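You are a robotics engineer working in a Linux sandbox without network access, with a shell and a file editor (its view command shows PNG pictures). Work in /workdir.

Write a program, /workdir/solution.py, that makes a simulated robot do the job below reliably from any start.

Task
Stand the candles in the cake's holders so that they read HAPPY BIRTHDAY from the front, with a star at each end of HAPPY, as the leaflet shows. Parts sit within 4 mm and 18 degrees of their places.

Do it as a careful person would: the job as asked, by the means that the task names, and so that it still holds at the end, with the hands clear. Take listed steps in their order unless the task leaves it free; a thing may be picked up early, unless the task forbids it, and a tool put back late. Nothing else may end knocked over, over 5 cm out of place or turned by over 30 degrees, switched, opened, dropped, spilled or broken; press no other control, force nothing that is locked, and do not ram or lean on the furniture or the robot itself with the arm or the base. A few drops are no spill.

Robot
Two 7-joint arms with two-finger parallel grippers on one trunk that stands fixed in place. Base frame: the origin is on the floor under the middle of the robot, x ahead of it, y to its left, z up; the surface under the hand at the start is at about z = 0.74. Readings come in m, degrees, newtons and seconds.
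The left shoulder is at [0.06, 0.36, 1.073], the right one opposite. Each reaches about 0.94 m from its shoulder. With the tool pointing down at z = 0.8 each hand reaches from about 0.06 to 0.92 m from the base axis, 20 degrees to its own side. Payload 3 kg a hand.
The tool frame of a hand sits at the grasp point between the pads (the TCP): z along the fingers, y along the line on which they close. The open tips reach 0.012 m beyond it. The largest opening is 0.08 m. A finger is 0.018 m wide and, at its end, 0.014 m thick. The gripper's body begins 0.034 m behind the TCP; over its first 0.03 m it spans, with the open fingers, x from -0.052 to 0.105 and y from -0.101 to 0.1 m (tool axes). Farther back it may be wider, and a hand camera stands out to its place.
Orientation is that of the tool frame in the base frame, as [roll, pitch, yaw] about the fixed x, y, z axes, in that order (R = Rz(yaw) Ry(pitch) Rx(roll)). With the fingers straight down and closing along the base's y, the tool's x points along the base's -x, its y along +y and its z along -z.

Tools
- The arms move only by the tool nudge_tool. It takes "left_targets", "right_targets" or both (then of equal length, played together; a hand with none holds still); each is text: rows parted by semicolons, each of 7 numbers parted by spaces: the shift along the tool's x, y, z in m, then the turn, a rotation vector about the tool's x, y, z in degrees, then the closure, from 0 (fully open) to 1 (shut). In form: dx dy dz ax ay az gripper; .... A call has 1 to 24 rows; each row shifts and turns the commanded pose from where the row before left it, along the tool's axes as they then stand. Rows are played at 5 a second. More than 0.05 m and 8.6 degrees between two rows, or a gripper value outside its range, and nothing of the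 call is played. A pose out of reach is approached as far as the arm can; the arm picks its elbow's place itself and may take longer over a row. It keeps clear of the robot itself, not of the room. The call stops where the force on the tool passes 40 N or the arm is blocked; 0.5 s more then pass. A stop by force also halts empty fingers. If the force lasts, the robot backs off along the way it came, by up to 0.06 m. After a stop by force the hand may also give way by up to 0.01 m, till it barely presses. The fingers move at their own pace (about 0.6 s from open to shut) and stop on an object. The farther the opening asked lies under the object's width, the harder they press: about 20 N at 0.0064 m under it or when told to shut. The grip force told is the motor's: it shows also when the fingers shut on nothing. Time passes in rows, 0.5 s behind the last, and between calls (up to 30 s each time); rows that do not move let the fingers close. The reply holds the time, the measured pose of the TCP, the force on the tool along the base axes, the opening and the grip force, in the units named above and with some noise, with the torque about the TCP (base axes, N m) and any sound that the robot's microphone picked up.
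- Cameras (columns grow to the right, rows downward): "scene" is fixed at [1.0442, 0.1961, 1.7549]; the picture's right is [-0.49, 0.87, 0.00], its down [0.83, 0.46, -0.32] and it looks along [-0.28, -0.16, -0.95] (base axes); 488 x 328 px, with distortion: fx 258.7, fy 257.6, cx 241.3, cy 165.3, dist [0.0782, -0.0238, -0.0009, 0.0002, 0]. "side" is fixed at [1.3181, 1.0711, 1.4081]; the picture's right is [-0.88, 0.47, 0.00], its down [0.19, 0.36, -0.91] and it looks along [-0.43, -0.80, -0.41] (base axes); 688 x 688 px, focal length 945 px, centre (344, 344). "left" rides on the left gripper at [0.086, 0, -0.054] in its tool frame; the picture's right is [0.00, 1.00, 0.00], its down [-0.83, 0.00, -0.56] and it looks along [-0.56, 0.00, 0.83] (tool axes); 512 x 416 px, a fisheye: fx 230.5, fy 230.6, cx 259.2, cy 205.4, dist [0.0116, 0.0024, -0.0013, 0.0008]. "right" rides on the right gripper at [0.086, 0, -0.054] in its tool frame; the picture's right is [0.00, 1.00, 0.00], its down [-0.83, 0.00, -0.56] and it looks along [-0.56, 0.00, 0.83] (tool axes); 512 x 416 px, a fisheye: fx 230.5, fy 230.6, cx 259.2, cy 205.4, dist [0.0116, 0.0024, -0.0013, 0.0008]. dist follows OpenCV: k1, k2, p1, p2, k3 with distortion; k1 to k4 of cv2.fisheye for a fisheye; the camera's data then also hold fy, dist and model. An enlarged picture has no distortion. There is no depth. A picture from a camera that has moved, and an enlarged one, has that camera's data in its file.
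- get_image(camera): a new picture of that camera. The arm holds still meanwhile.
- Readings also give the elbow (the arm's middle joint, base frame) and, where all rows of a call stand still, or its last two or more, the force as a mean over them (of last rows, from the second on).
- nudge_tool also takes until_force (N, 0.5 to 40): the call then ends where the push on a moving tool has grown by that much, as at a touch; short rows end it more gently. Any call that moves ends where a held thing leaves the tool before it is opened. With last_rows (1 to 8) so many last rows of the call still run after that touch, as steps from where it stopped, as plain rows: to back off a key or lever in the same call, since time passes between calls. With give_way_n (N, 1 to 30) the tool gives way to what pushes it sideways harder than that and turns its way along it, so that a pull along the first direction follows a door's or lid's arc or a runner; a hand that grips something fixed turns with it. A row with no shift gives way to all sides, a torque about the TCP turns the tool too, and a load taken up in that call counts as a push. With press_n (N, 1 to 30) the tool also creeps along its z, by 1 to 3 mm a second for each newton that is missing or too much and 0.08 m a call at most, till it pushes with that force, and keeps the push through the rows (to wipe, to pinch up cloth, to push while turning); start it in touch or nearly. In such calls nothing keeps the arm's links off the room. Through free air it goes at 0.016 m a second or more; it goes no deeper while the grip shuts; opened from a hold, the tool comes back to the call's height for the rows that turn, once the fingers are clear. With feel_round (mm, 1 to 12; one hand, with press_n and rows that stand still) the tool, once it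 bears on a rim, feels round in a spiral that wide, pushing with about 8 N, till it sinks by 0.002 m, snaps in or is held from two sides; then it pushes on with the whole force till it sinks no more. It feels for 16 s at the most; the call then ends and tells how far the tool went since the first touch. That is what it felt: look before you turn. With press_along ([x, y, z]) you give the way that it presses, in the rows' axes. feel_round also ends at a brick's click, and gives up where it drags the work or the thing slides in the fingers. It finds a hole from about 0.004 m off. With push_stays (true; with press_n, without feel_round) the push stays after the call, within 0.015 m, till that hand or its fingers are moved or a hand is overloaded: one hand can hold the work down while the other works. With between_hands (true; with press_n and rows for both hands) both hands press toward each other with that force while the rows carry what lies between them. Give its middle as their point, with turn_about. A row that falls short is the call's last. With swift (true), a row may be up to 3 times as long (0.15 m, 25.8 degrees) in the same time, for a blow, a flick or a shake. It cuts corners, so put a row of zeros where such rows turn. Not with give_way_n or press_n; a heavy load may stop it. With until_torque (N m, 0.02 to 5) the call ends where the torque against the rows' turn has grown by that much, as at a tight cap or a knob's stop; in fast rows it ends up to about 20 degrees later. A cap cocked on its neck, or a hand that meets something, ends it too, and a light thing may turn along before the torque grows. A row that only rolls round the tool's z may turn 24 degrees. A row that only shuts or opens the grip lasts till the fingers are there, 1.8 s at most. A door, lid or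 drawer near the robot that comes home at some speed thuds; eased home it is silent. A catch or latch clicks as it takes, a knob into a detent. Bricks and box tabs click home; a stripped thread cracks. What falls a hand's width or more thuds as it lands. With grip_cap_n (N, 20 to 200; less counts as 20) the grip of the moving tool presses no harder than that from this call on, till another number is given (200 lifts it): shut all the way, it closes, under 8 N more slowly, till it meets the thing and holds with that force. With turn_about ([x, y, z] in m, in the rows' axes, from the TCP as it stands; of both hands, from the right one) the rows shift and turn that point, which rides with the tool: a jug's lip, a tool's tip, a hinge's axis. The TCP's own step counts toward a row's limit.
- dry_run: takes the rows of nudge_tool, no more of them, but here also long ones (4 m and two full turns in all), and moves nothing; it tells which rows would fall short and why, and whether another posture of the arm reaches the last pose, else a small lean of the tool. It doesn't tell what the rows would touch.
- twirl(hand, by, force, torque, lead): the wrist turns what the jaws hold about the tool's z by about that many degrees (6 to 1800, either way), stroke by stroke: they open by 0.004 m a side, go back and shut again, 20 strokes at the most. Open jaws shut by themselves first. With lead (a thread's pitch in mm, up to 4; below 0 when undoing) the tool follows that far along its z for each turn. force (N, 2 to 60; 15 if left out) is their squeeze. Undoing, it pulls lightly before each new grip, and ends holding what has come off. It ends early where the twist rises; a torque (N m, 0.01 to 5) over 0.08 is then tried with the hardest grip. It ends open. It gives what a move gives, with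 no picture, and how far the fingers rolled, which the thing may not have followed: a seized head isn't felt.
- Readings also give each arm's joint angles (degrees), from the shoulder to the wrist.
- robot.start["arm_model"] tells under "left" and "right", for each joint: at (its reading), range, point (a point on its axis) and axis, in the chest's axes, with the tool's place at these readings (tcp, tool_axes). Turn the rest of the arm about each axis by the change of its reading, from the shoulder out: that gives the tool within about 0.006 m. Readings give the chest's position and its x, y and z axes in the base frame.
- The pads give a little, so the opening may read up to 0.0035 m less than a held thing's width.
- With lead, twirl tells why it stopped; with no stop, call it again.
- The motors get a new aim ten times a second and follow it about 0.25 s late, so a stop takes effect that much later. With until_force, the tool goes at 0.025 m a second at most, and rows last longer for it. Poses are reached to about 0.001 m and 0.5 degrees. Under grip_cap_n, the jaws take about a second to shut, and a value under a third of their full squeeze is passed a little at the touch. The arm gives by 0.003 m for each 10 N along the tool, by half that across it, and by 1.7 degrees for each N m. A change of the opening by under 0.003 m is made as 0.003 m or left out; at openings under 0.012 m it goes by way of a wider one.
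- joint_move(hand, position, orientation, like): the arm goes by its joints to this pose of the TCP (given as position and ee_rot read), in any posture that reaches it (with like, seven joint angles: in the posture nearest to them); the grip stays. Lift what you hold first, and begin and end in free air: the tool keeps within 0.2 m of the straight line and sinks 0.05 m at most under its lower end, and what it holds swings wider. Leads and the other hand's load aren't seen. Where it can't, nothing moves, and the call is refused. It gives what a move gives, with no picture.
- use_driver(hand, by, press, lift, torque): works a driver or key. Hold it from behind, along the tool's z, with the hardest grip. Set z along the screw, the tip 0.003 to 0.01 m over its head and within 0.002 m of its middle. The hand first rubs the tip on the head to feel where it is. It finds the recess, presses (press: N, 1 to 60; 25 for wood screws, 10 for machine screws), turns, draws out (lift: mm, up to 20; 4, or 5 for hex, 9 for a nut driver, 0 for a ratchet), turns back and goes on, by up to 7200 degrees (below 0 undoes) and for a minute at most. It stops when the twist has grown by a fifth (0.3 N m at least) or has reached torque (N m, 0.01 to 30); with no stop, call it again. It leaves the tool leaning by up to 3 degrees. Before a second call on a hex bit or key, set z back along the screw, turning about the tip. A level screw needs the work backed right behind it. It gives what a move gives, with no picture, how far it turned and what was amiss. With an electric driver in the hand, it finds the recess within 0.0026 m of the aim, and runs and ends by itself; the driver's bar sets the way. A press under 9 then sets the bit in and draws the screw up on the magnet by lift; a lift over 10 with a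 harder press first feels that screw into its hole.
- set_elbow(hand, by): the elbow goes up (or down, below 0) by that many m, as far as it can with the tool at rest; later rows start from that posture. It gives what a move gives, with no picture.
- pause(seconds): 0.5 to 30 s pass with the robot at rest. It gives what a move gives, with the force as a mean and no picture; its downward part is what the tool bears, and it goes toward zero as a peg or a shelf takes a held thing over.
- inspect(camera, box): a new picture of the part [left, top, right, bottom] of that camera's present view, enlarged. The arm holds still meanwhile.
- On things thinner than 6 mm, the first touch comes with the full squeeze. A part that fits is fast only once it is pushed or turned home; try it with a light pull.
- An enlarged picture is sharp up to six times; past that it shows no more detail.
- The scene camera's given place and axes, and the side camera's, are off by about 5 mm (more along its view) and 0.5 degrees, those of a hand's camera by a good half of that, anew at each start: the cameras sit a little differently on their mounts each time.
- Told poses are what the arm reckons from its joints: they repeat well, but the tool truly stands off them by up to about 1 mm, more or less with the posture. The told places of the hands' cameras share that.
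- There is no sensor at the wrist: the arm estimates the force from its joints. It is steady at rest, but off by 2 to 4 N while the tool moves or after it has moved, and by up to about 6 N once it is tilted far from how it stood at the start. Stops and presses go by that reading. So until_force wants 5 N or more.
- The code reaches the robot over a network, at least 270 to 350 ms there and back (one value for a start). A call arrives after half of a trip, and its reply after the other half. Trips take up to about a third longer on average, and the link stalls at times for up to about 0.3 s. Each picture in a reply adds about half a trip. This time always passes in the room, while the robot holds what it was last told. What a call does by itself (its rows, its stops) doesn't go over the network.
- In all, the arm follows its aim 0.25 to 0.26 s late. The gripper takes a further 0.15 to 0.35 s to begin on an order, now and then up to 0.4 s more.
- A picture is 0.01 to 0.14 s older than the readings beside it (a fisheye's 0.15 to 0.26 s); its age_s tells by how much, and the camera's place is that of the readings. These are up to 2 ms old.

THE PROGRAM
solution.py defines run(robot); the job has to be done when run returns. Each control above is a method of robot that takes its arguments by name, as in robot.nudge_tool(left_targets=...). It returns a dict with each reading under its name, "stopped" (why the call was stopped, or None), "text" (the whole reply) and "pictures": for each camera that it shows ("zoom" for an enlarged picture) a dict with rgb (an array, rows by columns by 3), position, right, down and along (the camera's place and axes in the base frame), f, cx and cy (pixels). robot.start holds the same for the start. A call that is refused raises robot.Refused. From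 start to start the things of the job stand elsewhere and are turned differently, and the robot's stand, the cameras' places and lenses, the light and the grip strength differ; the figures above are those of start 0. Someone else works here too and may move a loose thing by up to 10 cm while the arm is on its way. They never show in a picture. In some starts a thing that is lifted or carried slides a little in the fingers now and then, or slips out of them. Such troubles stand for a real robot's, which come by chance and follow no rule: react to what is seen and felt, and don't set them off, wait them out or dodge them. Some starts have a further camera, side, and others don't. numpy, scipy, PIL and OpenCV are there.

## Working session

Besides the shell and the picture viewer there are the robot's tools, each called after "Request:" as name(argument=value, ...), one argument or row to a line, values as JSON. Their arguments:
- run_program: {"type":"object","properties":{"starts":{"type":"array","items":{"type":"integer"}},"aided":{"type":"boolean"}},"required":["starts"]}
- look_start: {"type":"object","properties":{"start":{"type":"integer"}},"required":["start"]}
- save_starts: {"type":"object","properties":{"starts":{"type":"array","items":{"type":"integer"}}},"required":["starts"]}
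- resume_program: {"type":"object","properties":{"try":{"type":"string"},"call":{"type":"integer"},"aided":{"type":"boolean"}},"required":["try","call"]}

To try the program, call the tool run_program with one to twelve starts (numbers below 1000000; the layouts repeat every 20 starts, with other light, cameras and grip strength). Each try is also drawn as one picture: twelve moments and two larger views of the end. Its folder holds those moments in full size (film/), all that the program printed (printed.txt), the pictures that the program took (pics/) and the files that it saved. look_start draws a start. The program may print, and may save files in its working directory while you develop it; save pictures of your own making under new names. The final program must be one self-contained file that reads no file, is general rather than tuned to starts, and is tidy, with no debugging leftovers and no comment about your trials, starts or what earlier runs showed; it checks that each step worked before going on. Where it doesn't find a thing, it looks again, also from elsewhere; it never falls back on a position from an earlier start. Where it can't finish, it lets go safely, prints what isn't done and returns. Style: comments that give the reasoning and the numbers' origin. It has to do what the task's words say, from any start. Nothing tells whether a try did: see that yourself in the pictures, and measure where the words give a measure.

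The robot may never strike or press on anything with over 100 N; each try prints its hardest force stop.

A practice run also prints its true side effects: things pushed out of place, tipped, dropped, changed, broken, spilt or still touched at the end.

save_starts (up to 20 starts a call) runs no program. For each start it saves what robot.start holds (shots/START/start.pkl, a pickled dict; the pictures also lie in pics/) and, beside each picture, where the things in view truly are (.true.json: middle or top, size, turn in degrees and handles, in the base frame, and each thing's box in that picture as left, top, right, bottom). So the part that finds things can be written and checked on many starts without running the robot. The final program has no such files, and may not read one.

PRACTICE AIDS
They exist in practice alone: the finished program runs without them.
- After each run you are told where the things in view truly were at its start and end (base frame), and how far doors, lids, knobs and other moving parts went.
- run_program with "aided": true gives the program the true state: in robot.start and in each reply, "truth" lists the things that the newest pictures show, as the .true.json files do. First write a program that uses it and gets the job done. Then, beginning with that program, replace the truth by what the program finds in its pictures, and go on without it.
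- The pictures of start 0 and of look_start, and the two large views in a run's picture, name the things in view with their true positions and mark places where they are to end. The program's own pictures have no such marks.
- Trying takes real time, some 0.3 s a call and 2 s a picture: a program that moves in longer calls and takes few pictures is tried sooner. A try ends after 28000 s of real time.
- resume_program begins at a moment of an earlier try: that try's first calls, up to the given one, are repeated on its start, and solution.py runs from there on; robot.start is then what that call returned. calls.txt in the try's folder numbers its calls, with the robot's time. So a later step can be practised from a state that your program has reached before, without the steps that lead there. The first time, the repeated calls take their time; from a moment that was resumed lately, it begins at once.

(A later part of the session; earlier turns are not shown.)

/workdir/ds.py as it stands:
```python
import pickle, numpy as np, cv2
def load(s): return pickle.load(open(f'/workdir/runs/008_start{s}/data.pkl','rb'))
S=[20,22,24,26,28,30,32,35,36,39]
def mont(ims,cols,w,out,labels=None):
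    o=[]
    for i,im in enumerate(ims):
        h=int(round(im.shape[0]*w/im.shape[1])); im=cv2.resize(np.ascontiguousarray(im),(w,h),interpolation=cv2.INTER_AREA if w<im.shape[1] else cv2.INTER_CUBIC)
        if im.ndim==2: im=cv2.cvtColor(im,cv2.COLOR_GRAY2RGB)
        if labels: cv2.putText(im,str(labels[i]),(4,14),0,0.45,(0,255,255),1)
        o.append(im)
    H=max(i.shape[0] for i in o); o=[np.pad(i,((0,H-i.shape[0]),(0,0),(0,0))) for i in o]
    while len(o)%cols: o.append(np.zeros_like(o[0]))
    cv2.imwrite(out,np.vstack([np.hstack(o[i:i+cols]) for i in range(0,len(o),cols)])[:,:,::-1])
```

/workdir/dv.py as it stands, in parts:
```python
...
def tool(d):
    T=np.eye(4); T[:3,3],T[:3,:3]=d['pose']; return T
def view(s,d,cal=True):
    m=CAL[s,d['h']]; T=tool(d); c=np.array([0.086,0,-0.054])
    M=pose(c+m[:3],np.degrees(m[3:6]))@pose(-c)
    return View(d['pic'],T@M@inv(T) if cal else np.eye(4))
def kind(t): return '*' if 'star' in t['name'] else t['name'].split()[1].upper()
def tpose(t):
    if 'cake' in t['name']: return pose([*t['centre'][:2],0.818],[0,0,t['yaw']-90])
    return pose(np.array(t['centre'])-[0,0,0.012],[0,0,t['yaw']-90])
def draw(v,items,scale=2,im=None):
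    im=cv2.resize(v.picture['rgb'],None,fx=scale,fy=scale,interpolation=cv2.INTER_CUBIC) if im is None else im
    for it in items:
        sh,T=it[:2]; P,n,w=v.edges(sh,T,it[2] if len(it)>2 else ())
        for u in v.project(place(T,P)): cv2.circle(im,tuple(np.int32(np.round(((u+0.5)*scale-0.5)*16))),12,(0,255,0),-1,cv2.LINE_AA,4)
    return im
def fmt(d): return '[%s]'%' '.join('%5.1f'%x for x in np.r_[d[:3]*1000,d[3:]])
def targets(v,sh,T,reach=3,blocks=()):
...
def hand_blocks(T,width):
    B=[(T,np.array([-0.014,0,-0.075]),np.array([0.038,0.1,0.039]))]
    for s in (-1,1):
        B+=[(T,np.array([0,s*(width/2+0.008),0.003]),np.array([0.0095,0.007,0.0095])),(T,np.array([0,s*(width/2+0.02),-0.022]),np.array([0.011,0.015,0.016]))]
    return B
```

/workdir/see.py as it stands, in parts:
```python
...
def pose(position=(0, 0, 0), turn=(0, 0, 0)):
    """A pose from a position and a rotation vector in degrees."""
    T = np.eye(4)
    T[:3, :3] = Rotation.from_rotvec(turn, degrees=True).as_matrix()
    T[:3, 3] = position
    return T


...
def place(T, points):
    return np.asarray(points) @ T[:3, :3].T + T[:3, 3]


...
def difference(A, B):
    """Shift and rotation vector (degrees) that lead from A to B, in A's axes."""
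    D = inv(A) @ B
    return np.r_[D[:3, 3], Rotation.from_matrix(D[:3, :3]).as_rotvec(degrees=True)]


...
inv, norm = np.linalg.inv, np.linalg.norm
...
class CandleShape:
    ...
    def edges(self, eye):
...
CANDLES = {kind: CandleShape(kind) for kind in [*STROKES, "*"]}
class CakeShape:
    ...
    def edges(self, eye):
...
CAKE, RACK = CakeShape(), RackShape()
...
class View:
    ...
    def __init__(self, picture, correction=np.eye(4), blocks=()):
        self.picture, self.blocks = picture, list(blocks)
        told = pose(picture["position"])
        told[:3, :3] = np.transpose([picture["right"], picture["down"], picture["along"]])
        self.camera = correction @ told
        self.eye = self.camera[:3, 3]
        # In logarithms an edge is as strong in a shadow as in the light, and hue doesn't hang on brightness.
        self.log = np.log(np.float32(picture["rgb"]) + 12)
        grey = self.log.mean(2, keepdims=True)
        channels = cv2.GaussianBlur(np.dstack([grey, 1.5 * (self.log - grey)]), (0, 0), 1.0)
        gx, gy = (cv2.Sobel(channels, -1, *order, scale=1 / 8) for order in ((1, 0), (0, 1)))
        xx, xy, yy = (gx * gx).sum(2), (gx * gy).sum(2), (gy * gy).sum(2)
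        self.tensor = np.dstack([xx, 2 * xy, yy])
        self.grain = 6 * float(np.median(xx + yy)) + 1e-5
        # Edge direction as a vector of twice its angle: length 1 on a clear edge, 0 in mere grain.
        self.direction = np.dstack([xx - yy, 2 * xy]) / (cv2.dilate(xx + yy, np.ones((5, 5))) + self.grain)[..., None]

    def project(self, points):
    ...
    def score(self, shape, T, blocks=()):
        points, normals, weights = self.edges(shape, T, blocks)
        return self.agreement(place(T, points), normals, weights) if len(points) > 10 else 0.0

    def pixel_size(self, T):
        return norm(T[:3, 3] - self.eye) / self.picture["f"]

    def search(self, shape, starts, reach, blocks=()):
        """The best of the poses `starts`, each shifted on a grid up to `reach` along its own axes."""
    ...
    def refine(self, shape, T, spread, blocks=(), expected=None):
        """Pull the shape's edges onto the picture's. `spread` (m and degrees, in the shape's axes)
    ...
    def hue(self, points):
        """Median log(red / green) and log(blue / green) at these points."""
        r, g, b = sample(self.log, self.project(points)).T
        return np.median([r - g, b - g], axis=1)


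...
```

View /workdir/my/a.png

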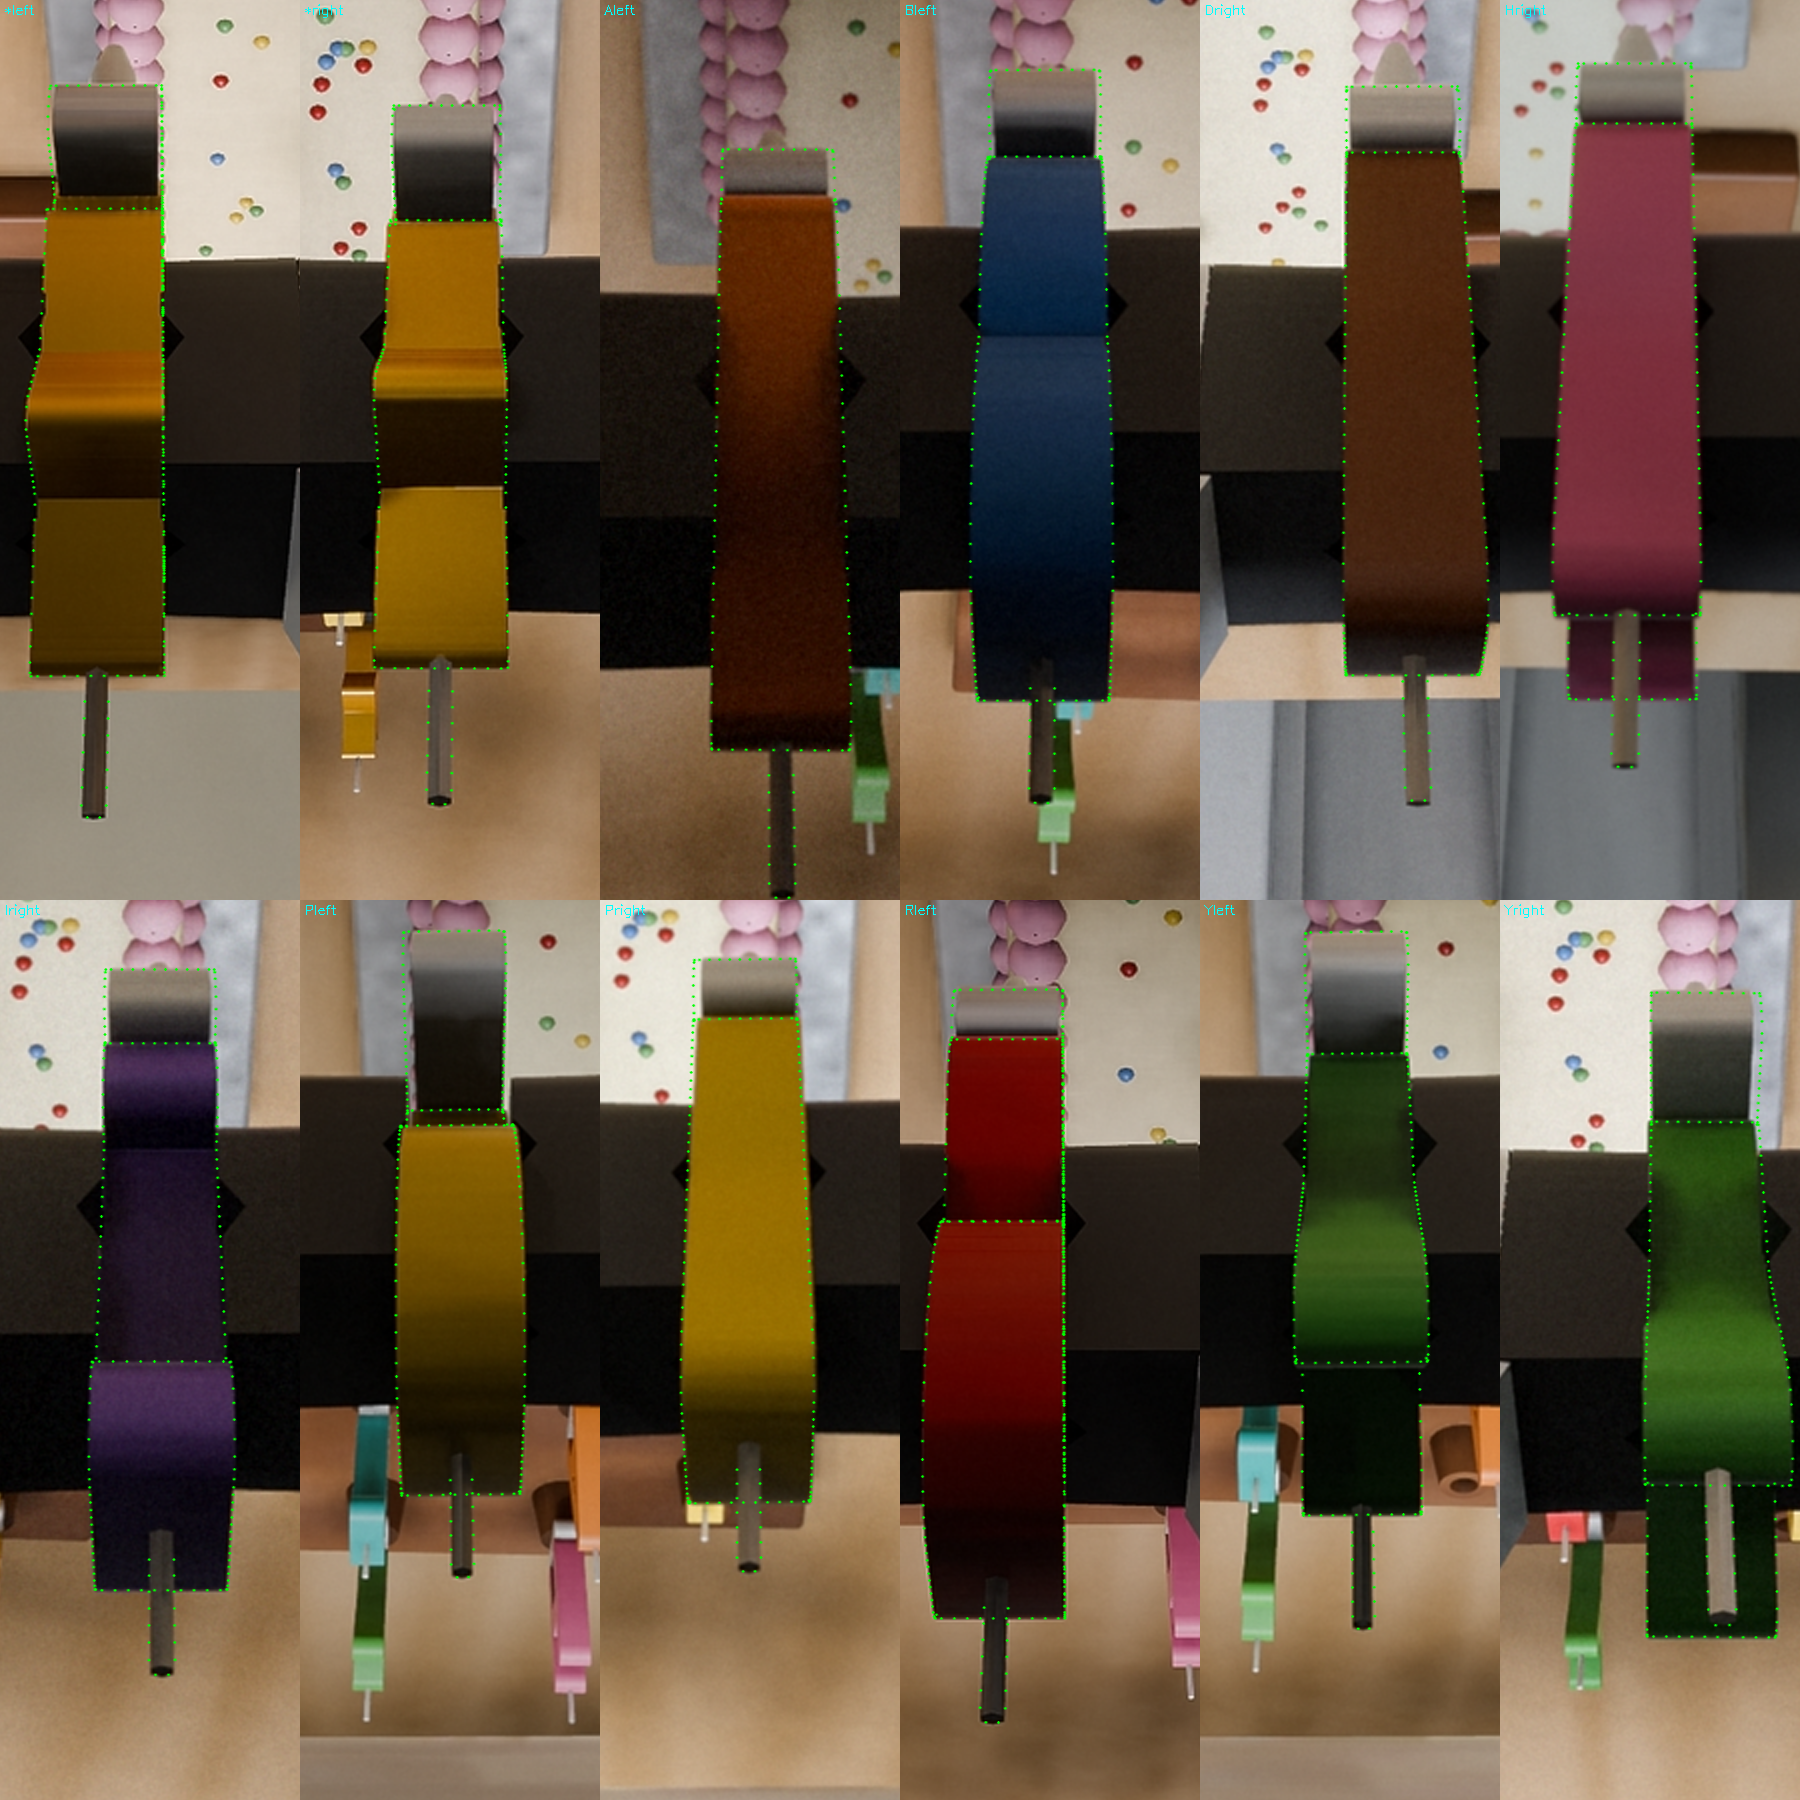

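```bash
cd /workdir; cat > t7.py <<'E'
from dv import *
ims=[]
for s in S:
    D=load(s)
    for d in D:
        if d['tag'] in('held','held2','cake','placed'):
            T=tool(d); t=min([t for t in d['truth'] if t['name']==d['name']],key=lambda t:norm(np.array(t['centre'])-T[:3,3]))
            e=(np.array(t['centre'])-T[:3,3])*1000
            if d['tag']!='placed' and (norm(e-[0,0,-11])>1.9 or t['tilt']>0) or s==30 and 'star' in d['name']:
                print(s,d['tag'],d['h'],kind(t),np.round(e,1),t['tilt'],t['yaw'],d['width'],t['foot_top_z'])
                if d['tag']!='cake': ims.append(d['pic']['rgb'])
mont(ims,4,450,'my/a.png')
E
python3 t7.py; cat runs/008_start30/printed.txt
```

```text
20 cake left A [  0.1  -0.3 -10.9] 1 90.0 0.0076 [0.87, 0.917]
20 held left A [  0.1  -0.3 -10.9] 1 90.0 0.0076 [0.87, 0.917]
20 held2 left A [ -0.2  -0.3 -11.5] 1 90.0 0.0076 [0.827, 0.874]
28 held right D [ -0.4   1.5 -11.4] 1 84.0 0.0074 [0.87, 0.917]
28 held2 right D [  0.3   1.5 -11.8] 1 84.0 0.0074 [0.826, 0.873]
30 cake left * [  0.6   0.4 -10.6] 0 91.0 0.0078 [0.87, 0.917]
30 held left * [  0.6   0.4 -10.6] 0 91.0 0.0078 [0.87, 0.917]
30 held2 left * [ -0.2   0.5 -11.1] 0 91.0 0.0078 [0.827, 0.873]
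30 placed left * [  0.6  -0.9 -59.8] 0 91.0 0.0238 [0.806, 0.853]
32 held2 left A [  0.5  -2.2 -10.3] 0 90.0 0.0078 [0.826, 0.873]
36 cake left Y [ -0.6   0.  -10.6] 1 92.0 0.0078 [0.87, 0.917]
36 held left Y [ -0.6   0.  -10.6] 1 92.0 0.0078 [0.87, 0.917]
36 held2 left Y [  0.1  -0.2 -10.6] 1 92.0 0.0078 [0.826, 0.873]
39 cake right D [  0.7  -0.5 -10.9] 1 89.0 0.0076 [0.87, 0.917]
39 held right D [  0.7  -0.5 -10.9] 1 89.0 0.0076 [0.87, 0.917]
39 held2 right D [  0.3  -1.  -11. ] 1 89.0 0.0076 [0.826, 0.873]
0.6975 0 [ 0.2 -0.8  0.6] [0.3822, -0.3748, 1.1231] | 0.6289 [-3.1, -0.6, 0.7]
0.6674 0 [-1.5 -0.2  0.3] [0.3719, 0.328, 1.1659] | 0.6757 [0.4, -0.4, 1.1]
0.5906 10 [ 0.  -0.8 -0.3] [0.3391, -0.413, 1.2349] | 0.6278 [-1.2, -1.6, 0.7]
0.5429 10 [-1.1  0.3  0. ] [0.3261, 0.3979, 1.259] | 0.6740 [0.1, 1.3, 0.4]
```

View /workdir/my/a.png

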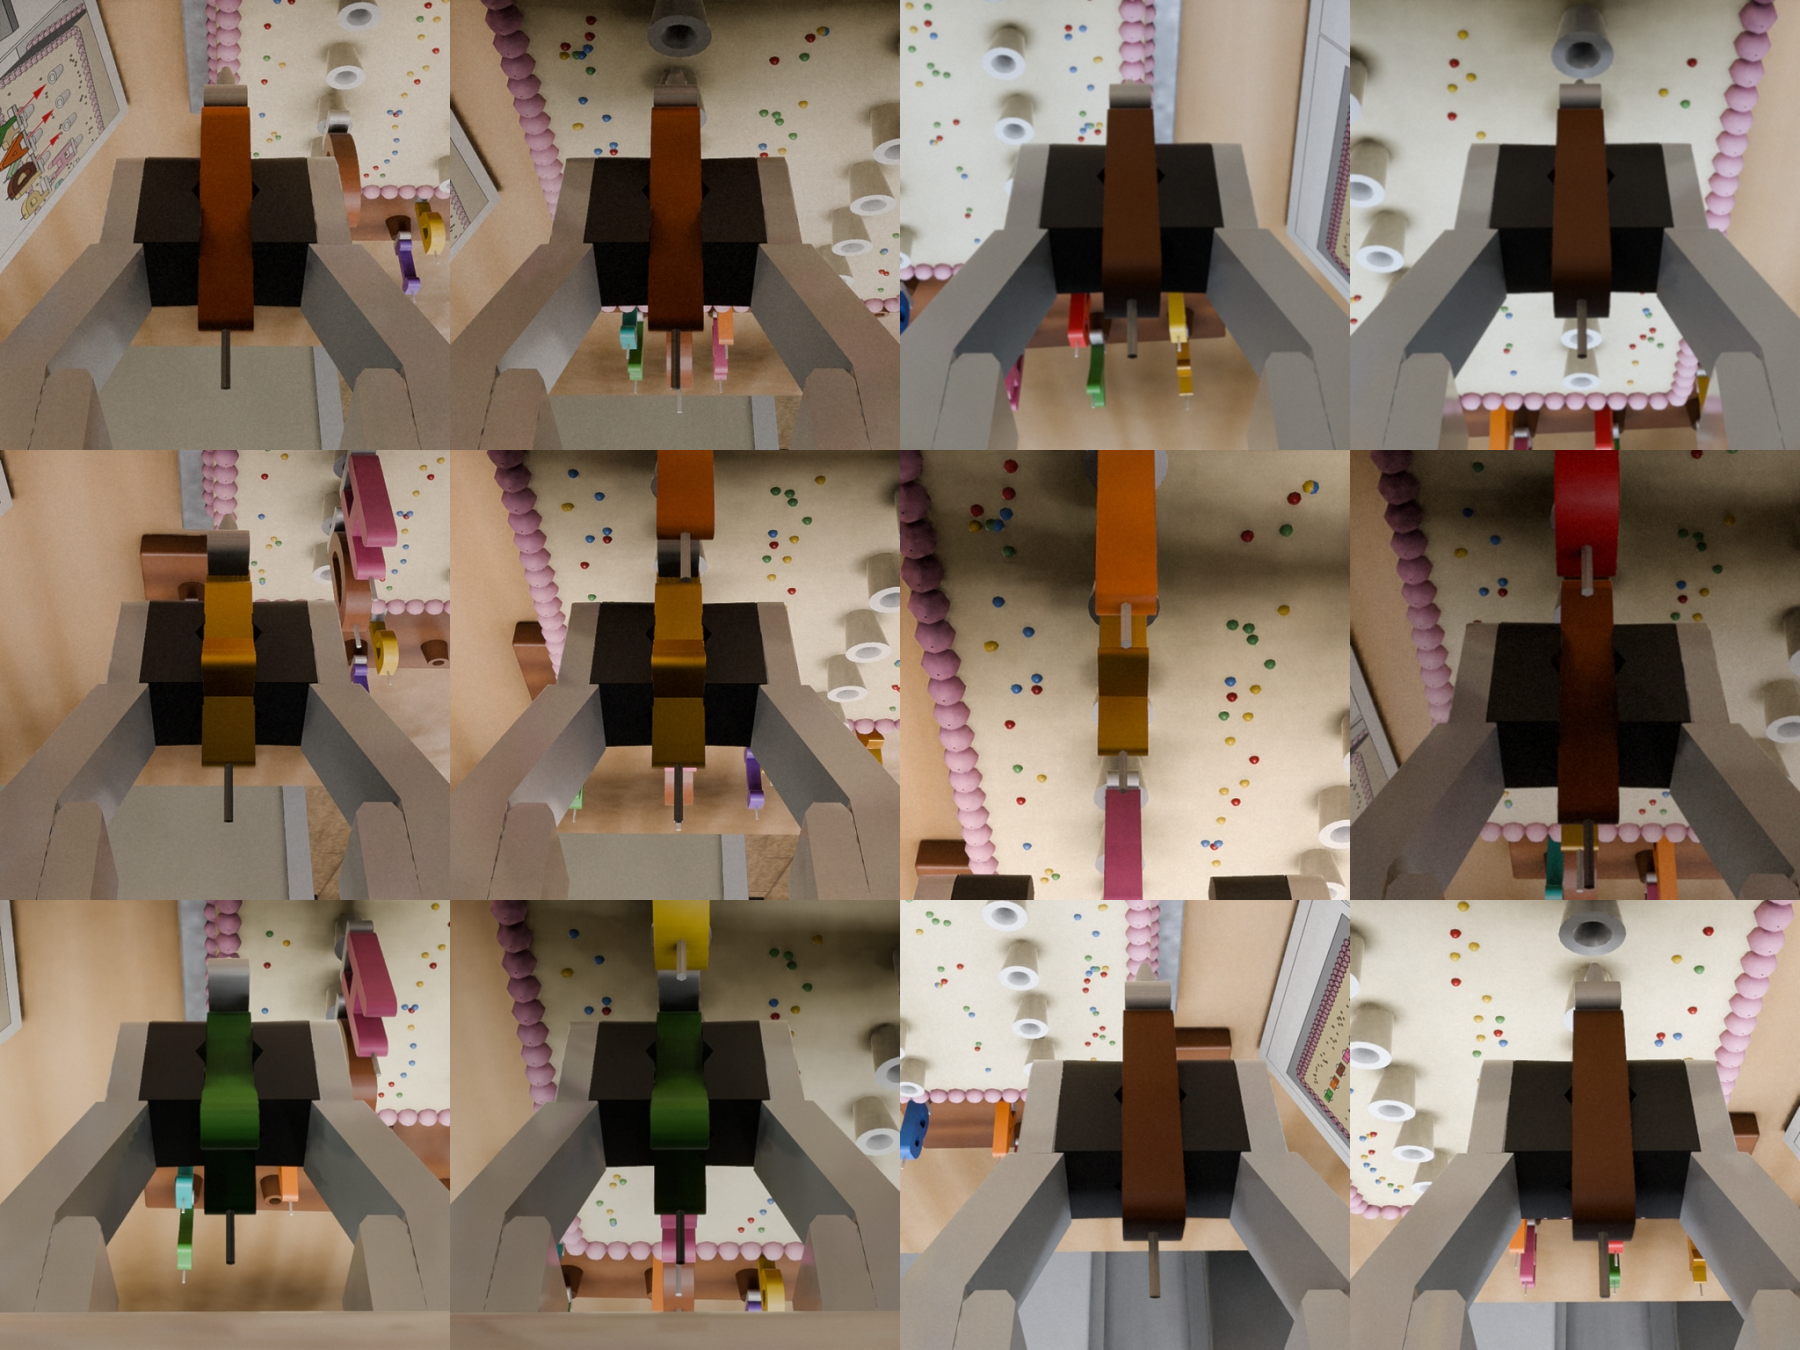

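```bash
cd /workdir; cat > t7.py <<'E'
from dv import *
D=load(30); ims=[]
for d in D:
    if d['tag'] in('held',) and 'star' in d['name']:
        v=view(30,d); T=tool(d); t=min([t for t in d['truth'] if t['name']==d['name']],key=lambda t:norm(np.array(t['centre'])-T[:3,3])); sh=CANDLES['*']
        E=tpose(t); v.blocks=hand_blocks(T,d['width'])
        T1=v.refine(sh,v.search(sh,[E],(0.002,0.002,0.002)),[.001,.001,.001,1,1,1],expected=E)
        P,n,w=v.edges(sh,T1); print(v.grain,v.score(sh,T1),len(P),np.sort(w)[::-1][:10],fmt(difference(E,T1)))
        ims+=[draw(v,[(sh,T1)]),np.uint8(np.clip(norm(v.direction,axis=2)*255,0,255))]
mont(ims,2,900,'my/a.png')
E
python3 t7.py
```

```text
0.000642222683634609 0.4900467681824627 176 [0.01771947 0.01771893 0.01723116 0.0170835  0.01588317 0.01584469
 0.01555406 0.01554261 0.01316887 0.01313764] [ -0.0  -0.3   0.4   0.1   0.2  -0.0]
```

View /workdir/my/a.png

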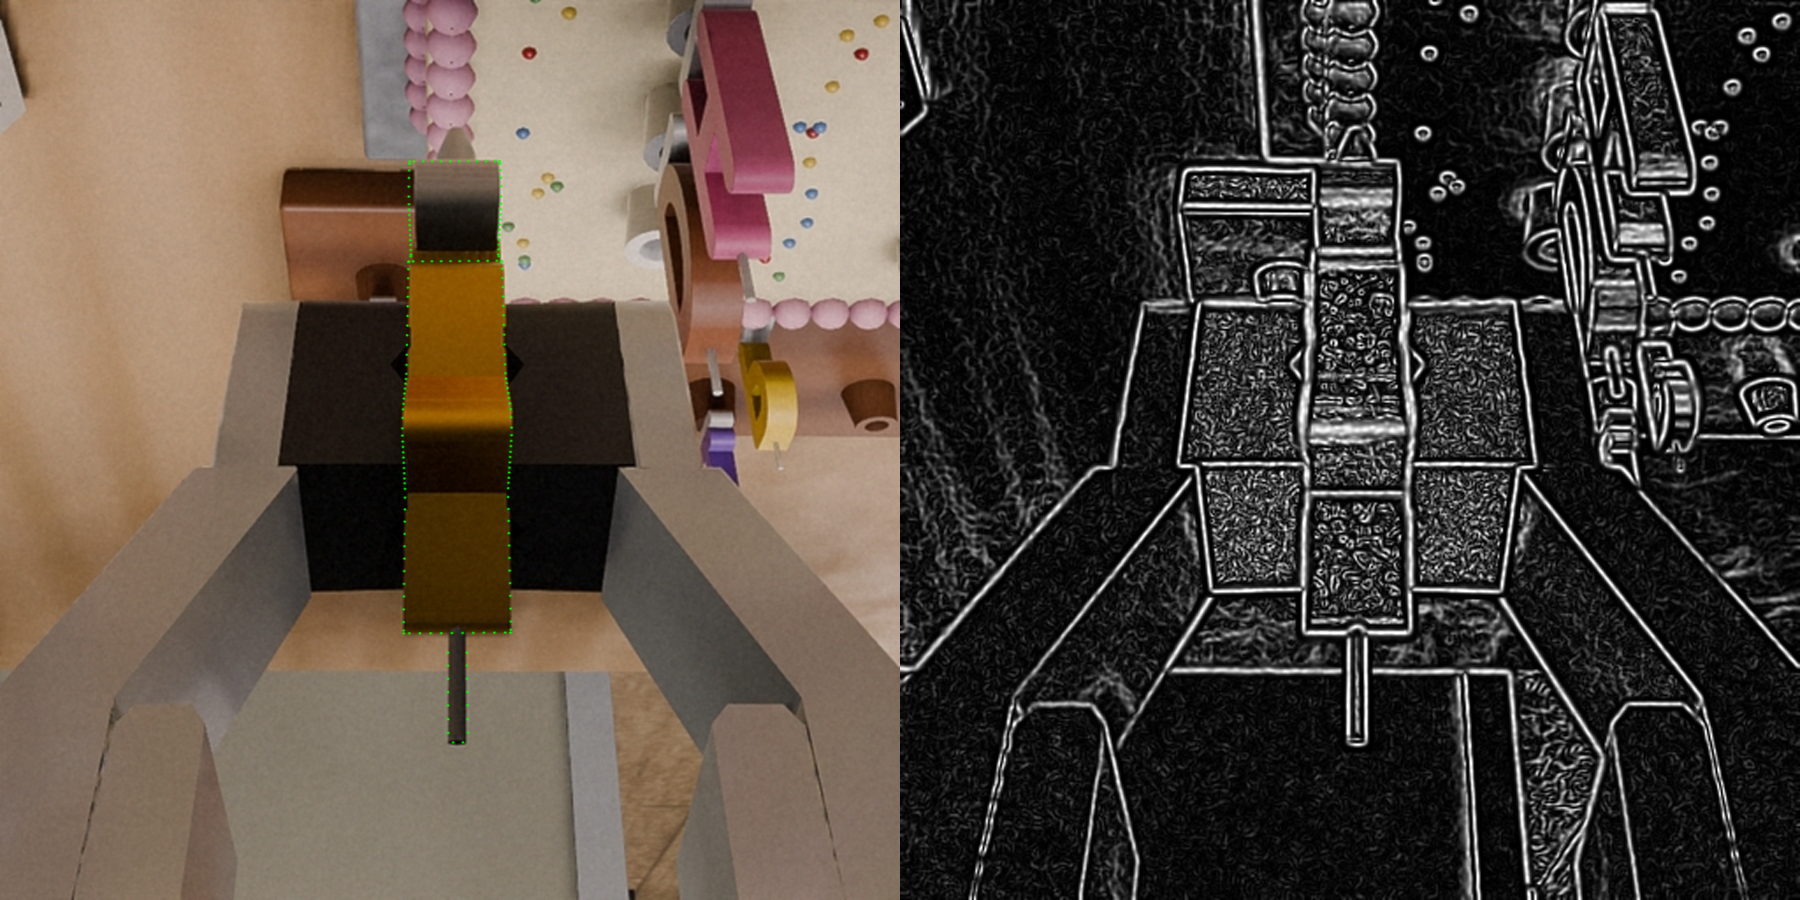

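```bash
cd /workdir; cat > t7.py <<'E'
from dv import *
D=load(30); s=30
for d in D:
        if d['tag']=='hover':
            v=view(s,d); t=min([t for t in d['truth'] if t['name']==d['name']],key=lambda t:norm(np.array(t['centre'])-d['at']))
            sh=CANDLES[kind(t)]; T0=tpose(t)
            T=v.search(sh,[T0],(0.008,0.008,0)); T=v.refine(sh,T,[.005,.005,0,0,0,3])
            G=tool(d); G[:3,3]=d['at']; rel=inv(G)@T
            e=difference(T0,T); rel=inv(G)@T0@pose([0,e[1],0])
        if d['tag']=='held' and 'star' in d['name']:
            v=view(s,d); v.blocks=hand_blocks(tool(d),d['width']); E=tool(d)@rel
            T=v.search(sh,[E],(0.001,0.0,0.004)); print(fmt(difference(E,T)),v.score(sh,T),v.pixel_size(E))
            for x in np.arange(-1,1.6,0.25): print(x,[round(v.score(sh,E@pose([x/1000,0,z/1000])),2) for z in (-0.5,0,0.5,1)])
            print(v.score(sh,v.refine(sh,E@pose([0.00075,0,0.0005]),[.001,.0003,.0003,0.5,1,1],expected=E)))
E
python3 t7.py
```

```text
[  0.3   0.0   0.7  -0.0   0.0   0.0] 0.13754555653215902 0.0001730349818437397
-1.0 [np.float64(0.01), np.float64(0.01), np.float64(0.07), np.float64(0.04)]
-0.75 [np.float64(0.01), np.float64(0.0), np.float64(0.07), np.float64(0.04)]
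-0.5 [np.float64(0.01), np.float64(0.0), np.float64(0.06), np.float64(0.04)]
-0.25 [np.float64(-0.0), np.float64(-0.01), np.float64(0.05), np.float64(0.03)]
0.0 [np.float64(0.01), np.float64(-0.01), np.float64(0.06), np.float64(0.04)]
0.25 [np.float64(0.04), np.float64(0.04), np.float64(0.1), np.float64(0.07)]
0.5 [np.float64(0.03), np.float64(0.03), np.float64(0.09), np.float64(0.07)]
0.75 [np.float64(0.03), np.float64(0.01), np.float64(0.08), np.float64(0.07)]
1.0 [np.float64(0.06), np.float64(0.04), np.float64(0.13), np.float64(0.09)]
1.25 [np.float64(0.09), np.float64(0.08), np.float64(0.17), np.float64(0.14)]
1.5 [np.float64(0.25), np.float64(0.24), np.float64(0.33), np.float64(0.3)]
0.1503997869264664
```

```bash
cd /workdir; sed -i 's/np.log(np.float32(picture\["rgb"\]) + 12)/np.log(np.float32(picture["rgb"]) + 25)/' see.py; cat > t8.py <<'E'
from dv import *
import time, collections
H=collections.defaultdict(list); marg=[]; geo=[]
for s in S:
    D=load(s)
    for d in D:
        if d['tag']!='rack': continue
        v=view(s,d); h=d['h']; t0=time.time()
        ck=[t for t in d['truth'] if 'cake' in t['name']][0]
        TT=[t for t in d['truth'] if 'candle' in t['name'] and (t['centre'][1]>ck['centre'][1])==(h=='left')]
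        yaw=np.mean([t['yaw'] for t in TT])-90; R=pose(turn=[0,0,yaw]); L=place(inv(R),[t['centre'] for t in TT]); c=place(R,(L.min(0)+L.max(0))/2)
        T0=pose([c[0],c[1],0.766],[0,0,yaw])
        T=v.refine(RACK,v.search(RACK,[T0@pose([0.004,-0.005,0],[0,0,a]) for a in (-2,0,2)],(0.012,0.012,0)),[.01,.01,0,0,0,3])
        rs=v.score(RACK,T); F=[]; ids=[]
        for seat in RACK.seats:
            E=T@pose(seat); sc={}
            for k,sh in CANDLES.items():
                for fl in (0,180):
                    Q=v.search(sh,[E@pose(turn=[0,0,fl])],(0.003,0.003,0)); sc[k,fl]=(v.score(sh,Q),Q)
            t=min(TT,key=lambda t:norm(np.array(t['centre'])-E[:3,3])); ok=norm(np.array(t['centre'])-E[:3,3])<0.02
            o=sorted(sc,key=lambda k:-sc[k][0]); k=o[0][0]
            if not ok: marg.append(('empty',round(sc[o[0]][0],2))); continue
            Q=v.refine(CANDLES[kind(t)],sc[kind(t),0][1],[.003,.003,0,0,0,3]); F.append(place(inv(T),Q[:3,3])-seat); ids.append(seat)
            other=[x for x in o if x[0]!=kind(t)][0]
            marg.append((kind(t),round(sc[kind(t),0][0],2),round(v.score(CANDLES[kind(t)],Q),2),other,round(sc[other][0],2),round(sc[kind(t),180][0],2)))
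            H[kind(t)].append(v.hue(place(Q,CANDLES[kind(t)].inside-[0.004,0,0])))
        P,n,uv,gap,q=targets(v,RACK,T,4); g=[]
        for ax,sg in ((0,-1),(0,1),(1,-1),(1,1)):
            m=(P[:,ax]*sg>RACK.border[ax]-1e-5)&(q>0.3); out=sg*np.eye(3)[ax]; sl=((v.project(place(T,P[m]+0.001*out))-uv[m])*n[m]).sum(1); g.append(np.nanmedian(gap[m]/sl))
        print(s,h,fmt(difference(T0,T)),'%.2f'%rs,'cand',np.round(np.mean(F,0)*1000,1)[:2],np.round(np.std(F,0)*1000,1)[:2],'gaps',np.round(g,1),'%.1fs'%(time.time()-t0))
for k in CANDLES:
    M=[m for m in marg if m[0]==k]
    print(k,len(M),'own %.2f..%.2f refined %.2f..%.2f'%(min(m[1] for m in M),max(m[1] for m in M),min(m[2] for m in M),max(m[2] for m in M)),'margin min %.2f'%min(m[1]-m[4] for m in M),collections.Counter(m[3] for m in M).most_common(2),'flip margin %.2f'%min(m[1]-m[5] for m in M),'hue',np.round(np.mean(H[k],0),2),np.round(np.std(H[k],0),2))
print([m[1] for m in marg if m[0]=='empty'])
E
python3 t8.py 2>&1 | sed 's/np.float64//g'
```

```text
20 left [  1.1   1.3   0.0   0.0   0.0  -0.1] 0.50 cand [ 1.6 -0.2] [0.4 0.2] gaps [0.  1.9 0.6 0.4] 3.5s
20 right [  1.8   0.5   0.0   0.0   0.0  -0.1] 0.53 cand [ 1.8 -0.7] [0.4 0.2] gaps [-0.   2.1 -0.2 -0.1] 3.4s
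22 left [  1.1   0.8   0.0   0.0   0.0  -0.3] 0.51 cand [ 1.7 -0. ] [0.4 0.2] gaps [0.  2.2 0.3 0.6] 3.3s
22 right [  0.6  -0.5   0.0   0.0   0.0  -0.2] 0.51 cand [1.5 1.1] [0.2 0.1] gaps [ 0.   1.3  0.  -0. ] 3.5s
24 left [  0.1  -1.0   0.0   0.0   0.0  -0.3] 0.63 cand [ 1.2 -0. ] [0.1 0.1] gaps [0.1 1.1 0.3 0.3] 3.5s
24 right [  1.4   0.9   0.0   0.0   0.0  -0.1] 0.55 cand [ 1.5 -0.7] [0.3 0.2] gaps [ 0.1  1.5 -0.3 -0.2] 3.4s
26 left [ -1.1   0.6   0.0   0.0   0.0  -0.1] 0.70 cand [ 1.2 -0.2] [0.2 0.1] gaps [0.  0.3 0.2 0.2] 3.3s
26 right [ -0.1   1.7   0.0   0.0   0.0   0.1] 0.57 cand [ 1.2 -0.5] [0.2 0.1] gaps [ 0.1  0.8 -0.5 -0.1] 3.2s
28 left [ -0.9   1.6   0.0   0.0   0.0   0.4] 0.70 cand [ 1.  -0.1] [0.3 0.1] gaps [ 0.  -0.   0.1  0.1] 3.5s
28 right [ -0.3   0.8   0.0   0.0   0.0   0.0] 0.59 cand [ 1.1 -0.2] [0.2 0.1] gaps [ 0.1  0.6 -0.7 -0. ] 3.4s
30 left [ -0.2  -0.9   0.0   0.0   0.0  -0.4] 0.63 cand [ 1.1 -0. ] [0.  0.1] gaps [0.  0.4 0.2 0.2] 3.2s
30 right [ -0.4   2.0   0.0   0.0   0.0   0.0] 0.62 cand [ 1.  -0.5] [0.3 0.1] gaps [ 0.1  0.2 -0.6 -0.1] 3.2s
32 left [  0.4   1.0   0.0   0.0   0.0   0.4] 0.53 cand [ 1.6 -0.1] [0.3 0.2] gaps [0.  1.8 0.4 0.4] 3.4s
32 right [  1.3   1.9   0.0   0.0   0.0  -0.0] 0.53 cand [ 1.4 -0.5] [0.3 0.1] gaps [ 0.1  1.3 -0.4 -0.1] 3.4s
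35 left [ -1.6   0.1   0.0   0.0   0.0  -0.0] 0.68 cand [ 1. -0.] [0.2 0. ] gaps [-0.   0.1  0.1  0.1] 3.2s
35 right [  0.0   1.5   0.0   0.0   0.0   0.1] 0.58 cand [ 0.8 -0.2] [0.2 0.1] gaps [ 0.   0.3 -0.5  0. ] 3.3s
36 left [  0.7   0.9   0.0   0.0   0.0  -0.2] 0.52 cand [ 1.6 -0.1] [0.4 0.2] gaps [0.  2.  0.3 0.6] 3.2s
36 right [  0.9   0.8   0.0   0.0   0.0  -0.0] 0.54 cand [ 1.6 -0.7] [0.3 0.2] gaps [ 0.   1.8 -0.4 -0.2] 3.3s
39 left [ -0.8   0.9   0.0   0.0   0.0   0.1] 0.63 cand [ 1. -0.] [0.1 0. ] gaps [0.1 0.5 0.2 0.2] 3.3s
39 right [  0.5   0.5   0.0   0.0   0.0   0.4] 0.58 cand [ 1.2 -0.4] [0.1 0.1] gaps [ 0.1  0.6 -0.5 -0.1] 3.4s
H 20 own 0.40..0.49 refined 0.46..0.49 margin min 0.15 [(('P', 180), 9), (('R', 180), 5)] flip margin 0.01 hue [0.8  0.27] [0.03 0.03]
A 20 own 0.38..0.44 refined 0.42..0.46 margin min 0.22 [(('B', 0), 10), (('B', 180), 10)] flip margin -0.01 hue [ 0.63 -1.15] [0.03 0.08]
P 20 own 0.42..0.49 refined 0.44..0.52 margin min 0.04 [(('R', 0), 20)] flip margin 0.19 hue [ 0.27 -1.61] [0.02 0.1 ]
Y 20 own 0.49..0.54 refined 0.52..0.55 margin min 0.14 [(('T', 180), 16), (('T', 0), 4)] flip margin 0.01 hue [-0.44 -1.02] [0.03 0.05]
B 10 own 0.42..0.47 refined 0.43..0.47 margin min 0.09 [(('D', 0), 10)] flip margin 0.14 hue [-0.77  0.46] [0.06 0.02]
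I 10 own 0.42..0.48 refined 0.48..0.50 margin min 0.16 [(('T', 0), 5), (('T', 180), 5)] flip margin -0.01 hue [0.39 0.6 ] [0.02 0.02]
R 10 own 0.35..0.42 refined 0.37..0.42 margin min 0.04 [(('B', 0), 6), (('P', 0), 4)] flip margin 0.16 hue [ 1.51 -0.13] [0.06 0.03]
T 10 own 0.46..0.52 refined 0.51..0.55 margin min 0.14 [(('Y', 0), 9), (('Y', 180), 1)] flip margin 0.00 hue [-1.04 -0.09] [0.04 0.02]
D 10 own 0.42..0.49 refined 0.49..0.53 margin min 0.10 [(('B', 0), 10)] flip margin 0.20 hue [ 0.55 -0.62] [0.02 0.04]
* 20 own 0.31..0.36 refined 0.32..0.38 margin min 0.17 [(('T', 0), 11), (('T', 180), 9)] flip margin -0.01 hue [ 0.5  -1.17] [0.03 0.16]
[(0.02), (0.02), (0.0), (0.01), (0.01), (0.02), (0.02), (0.01), (0.01), (0.01)]
```

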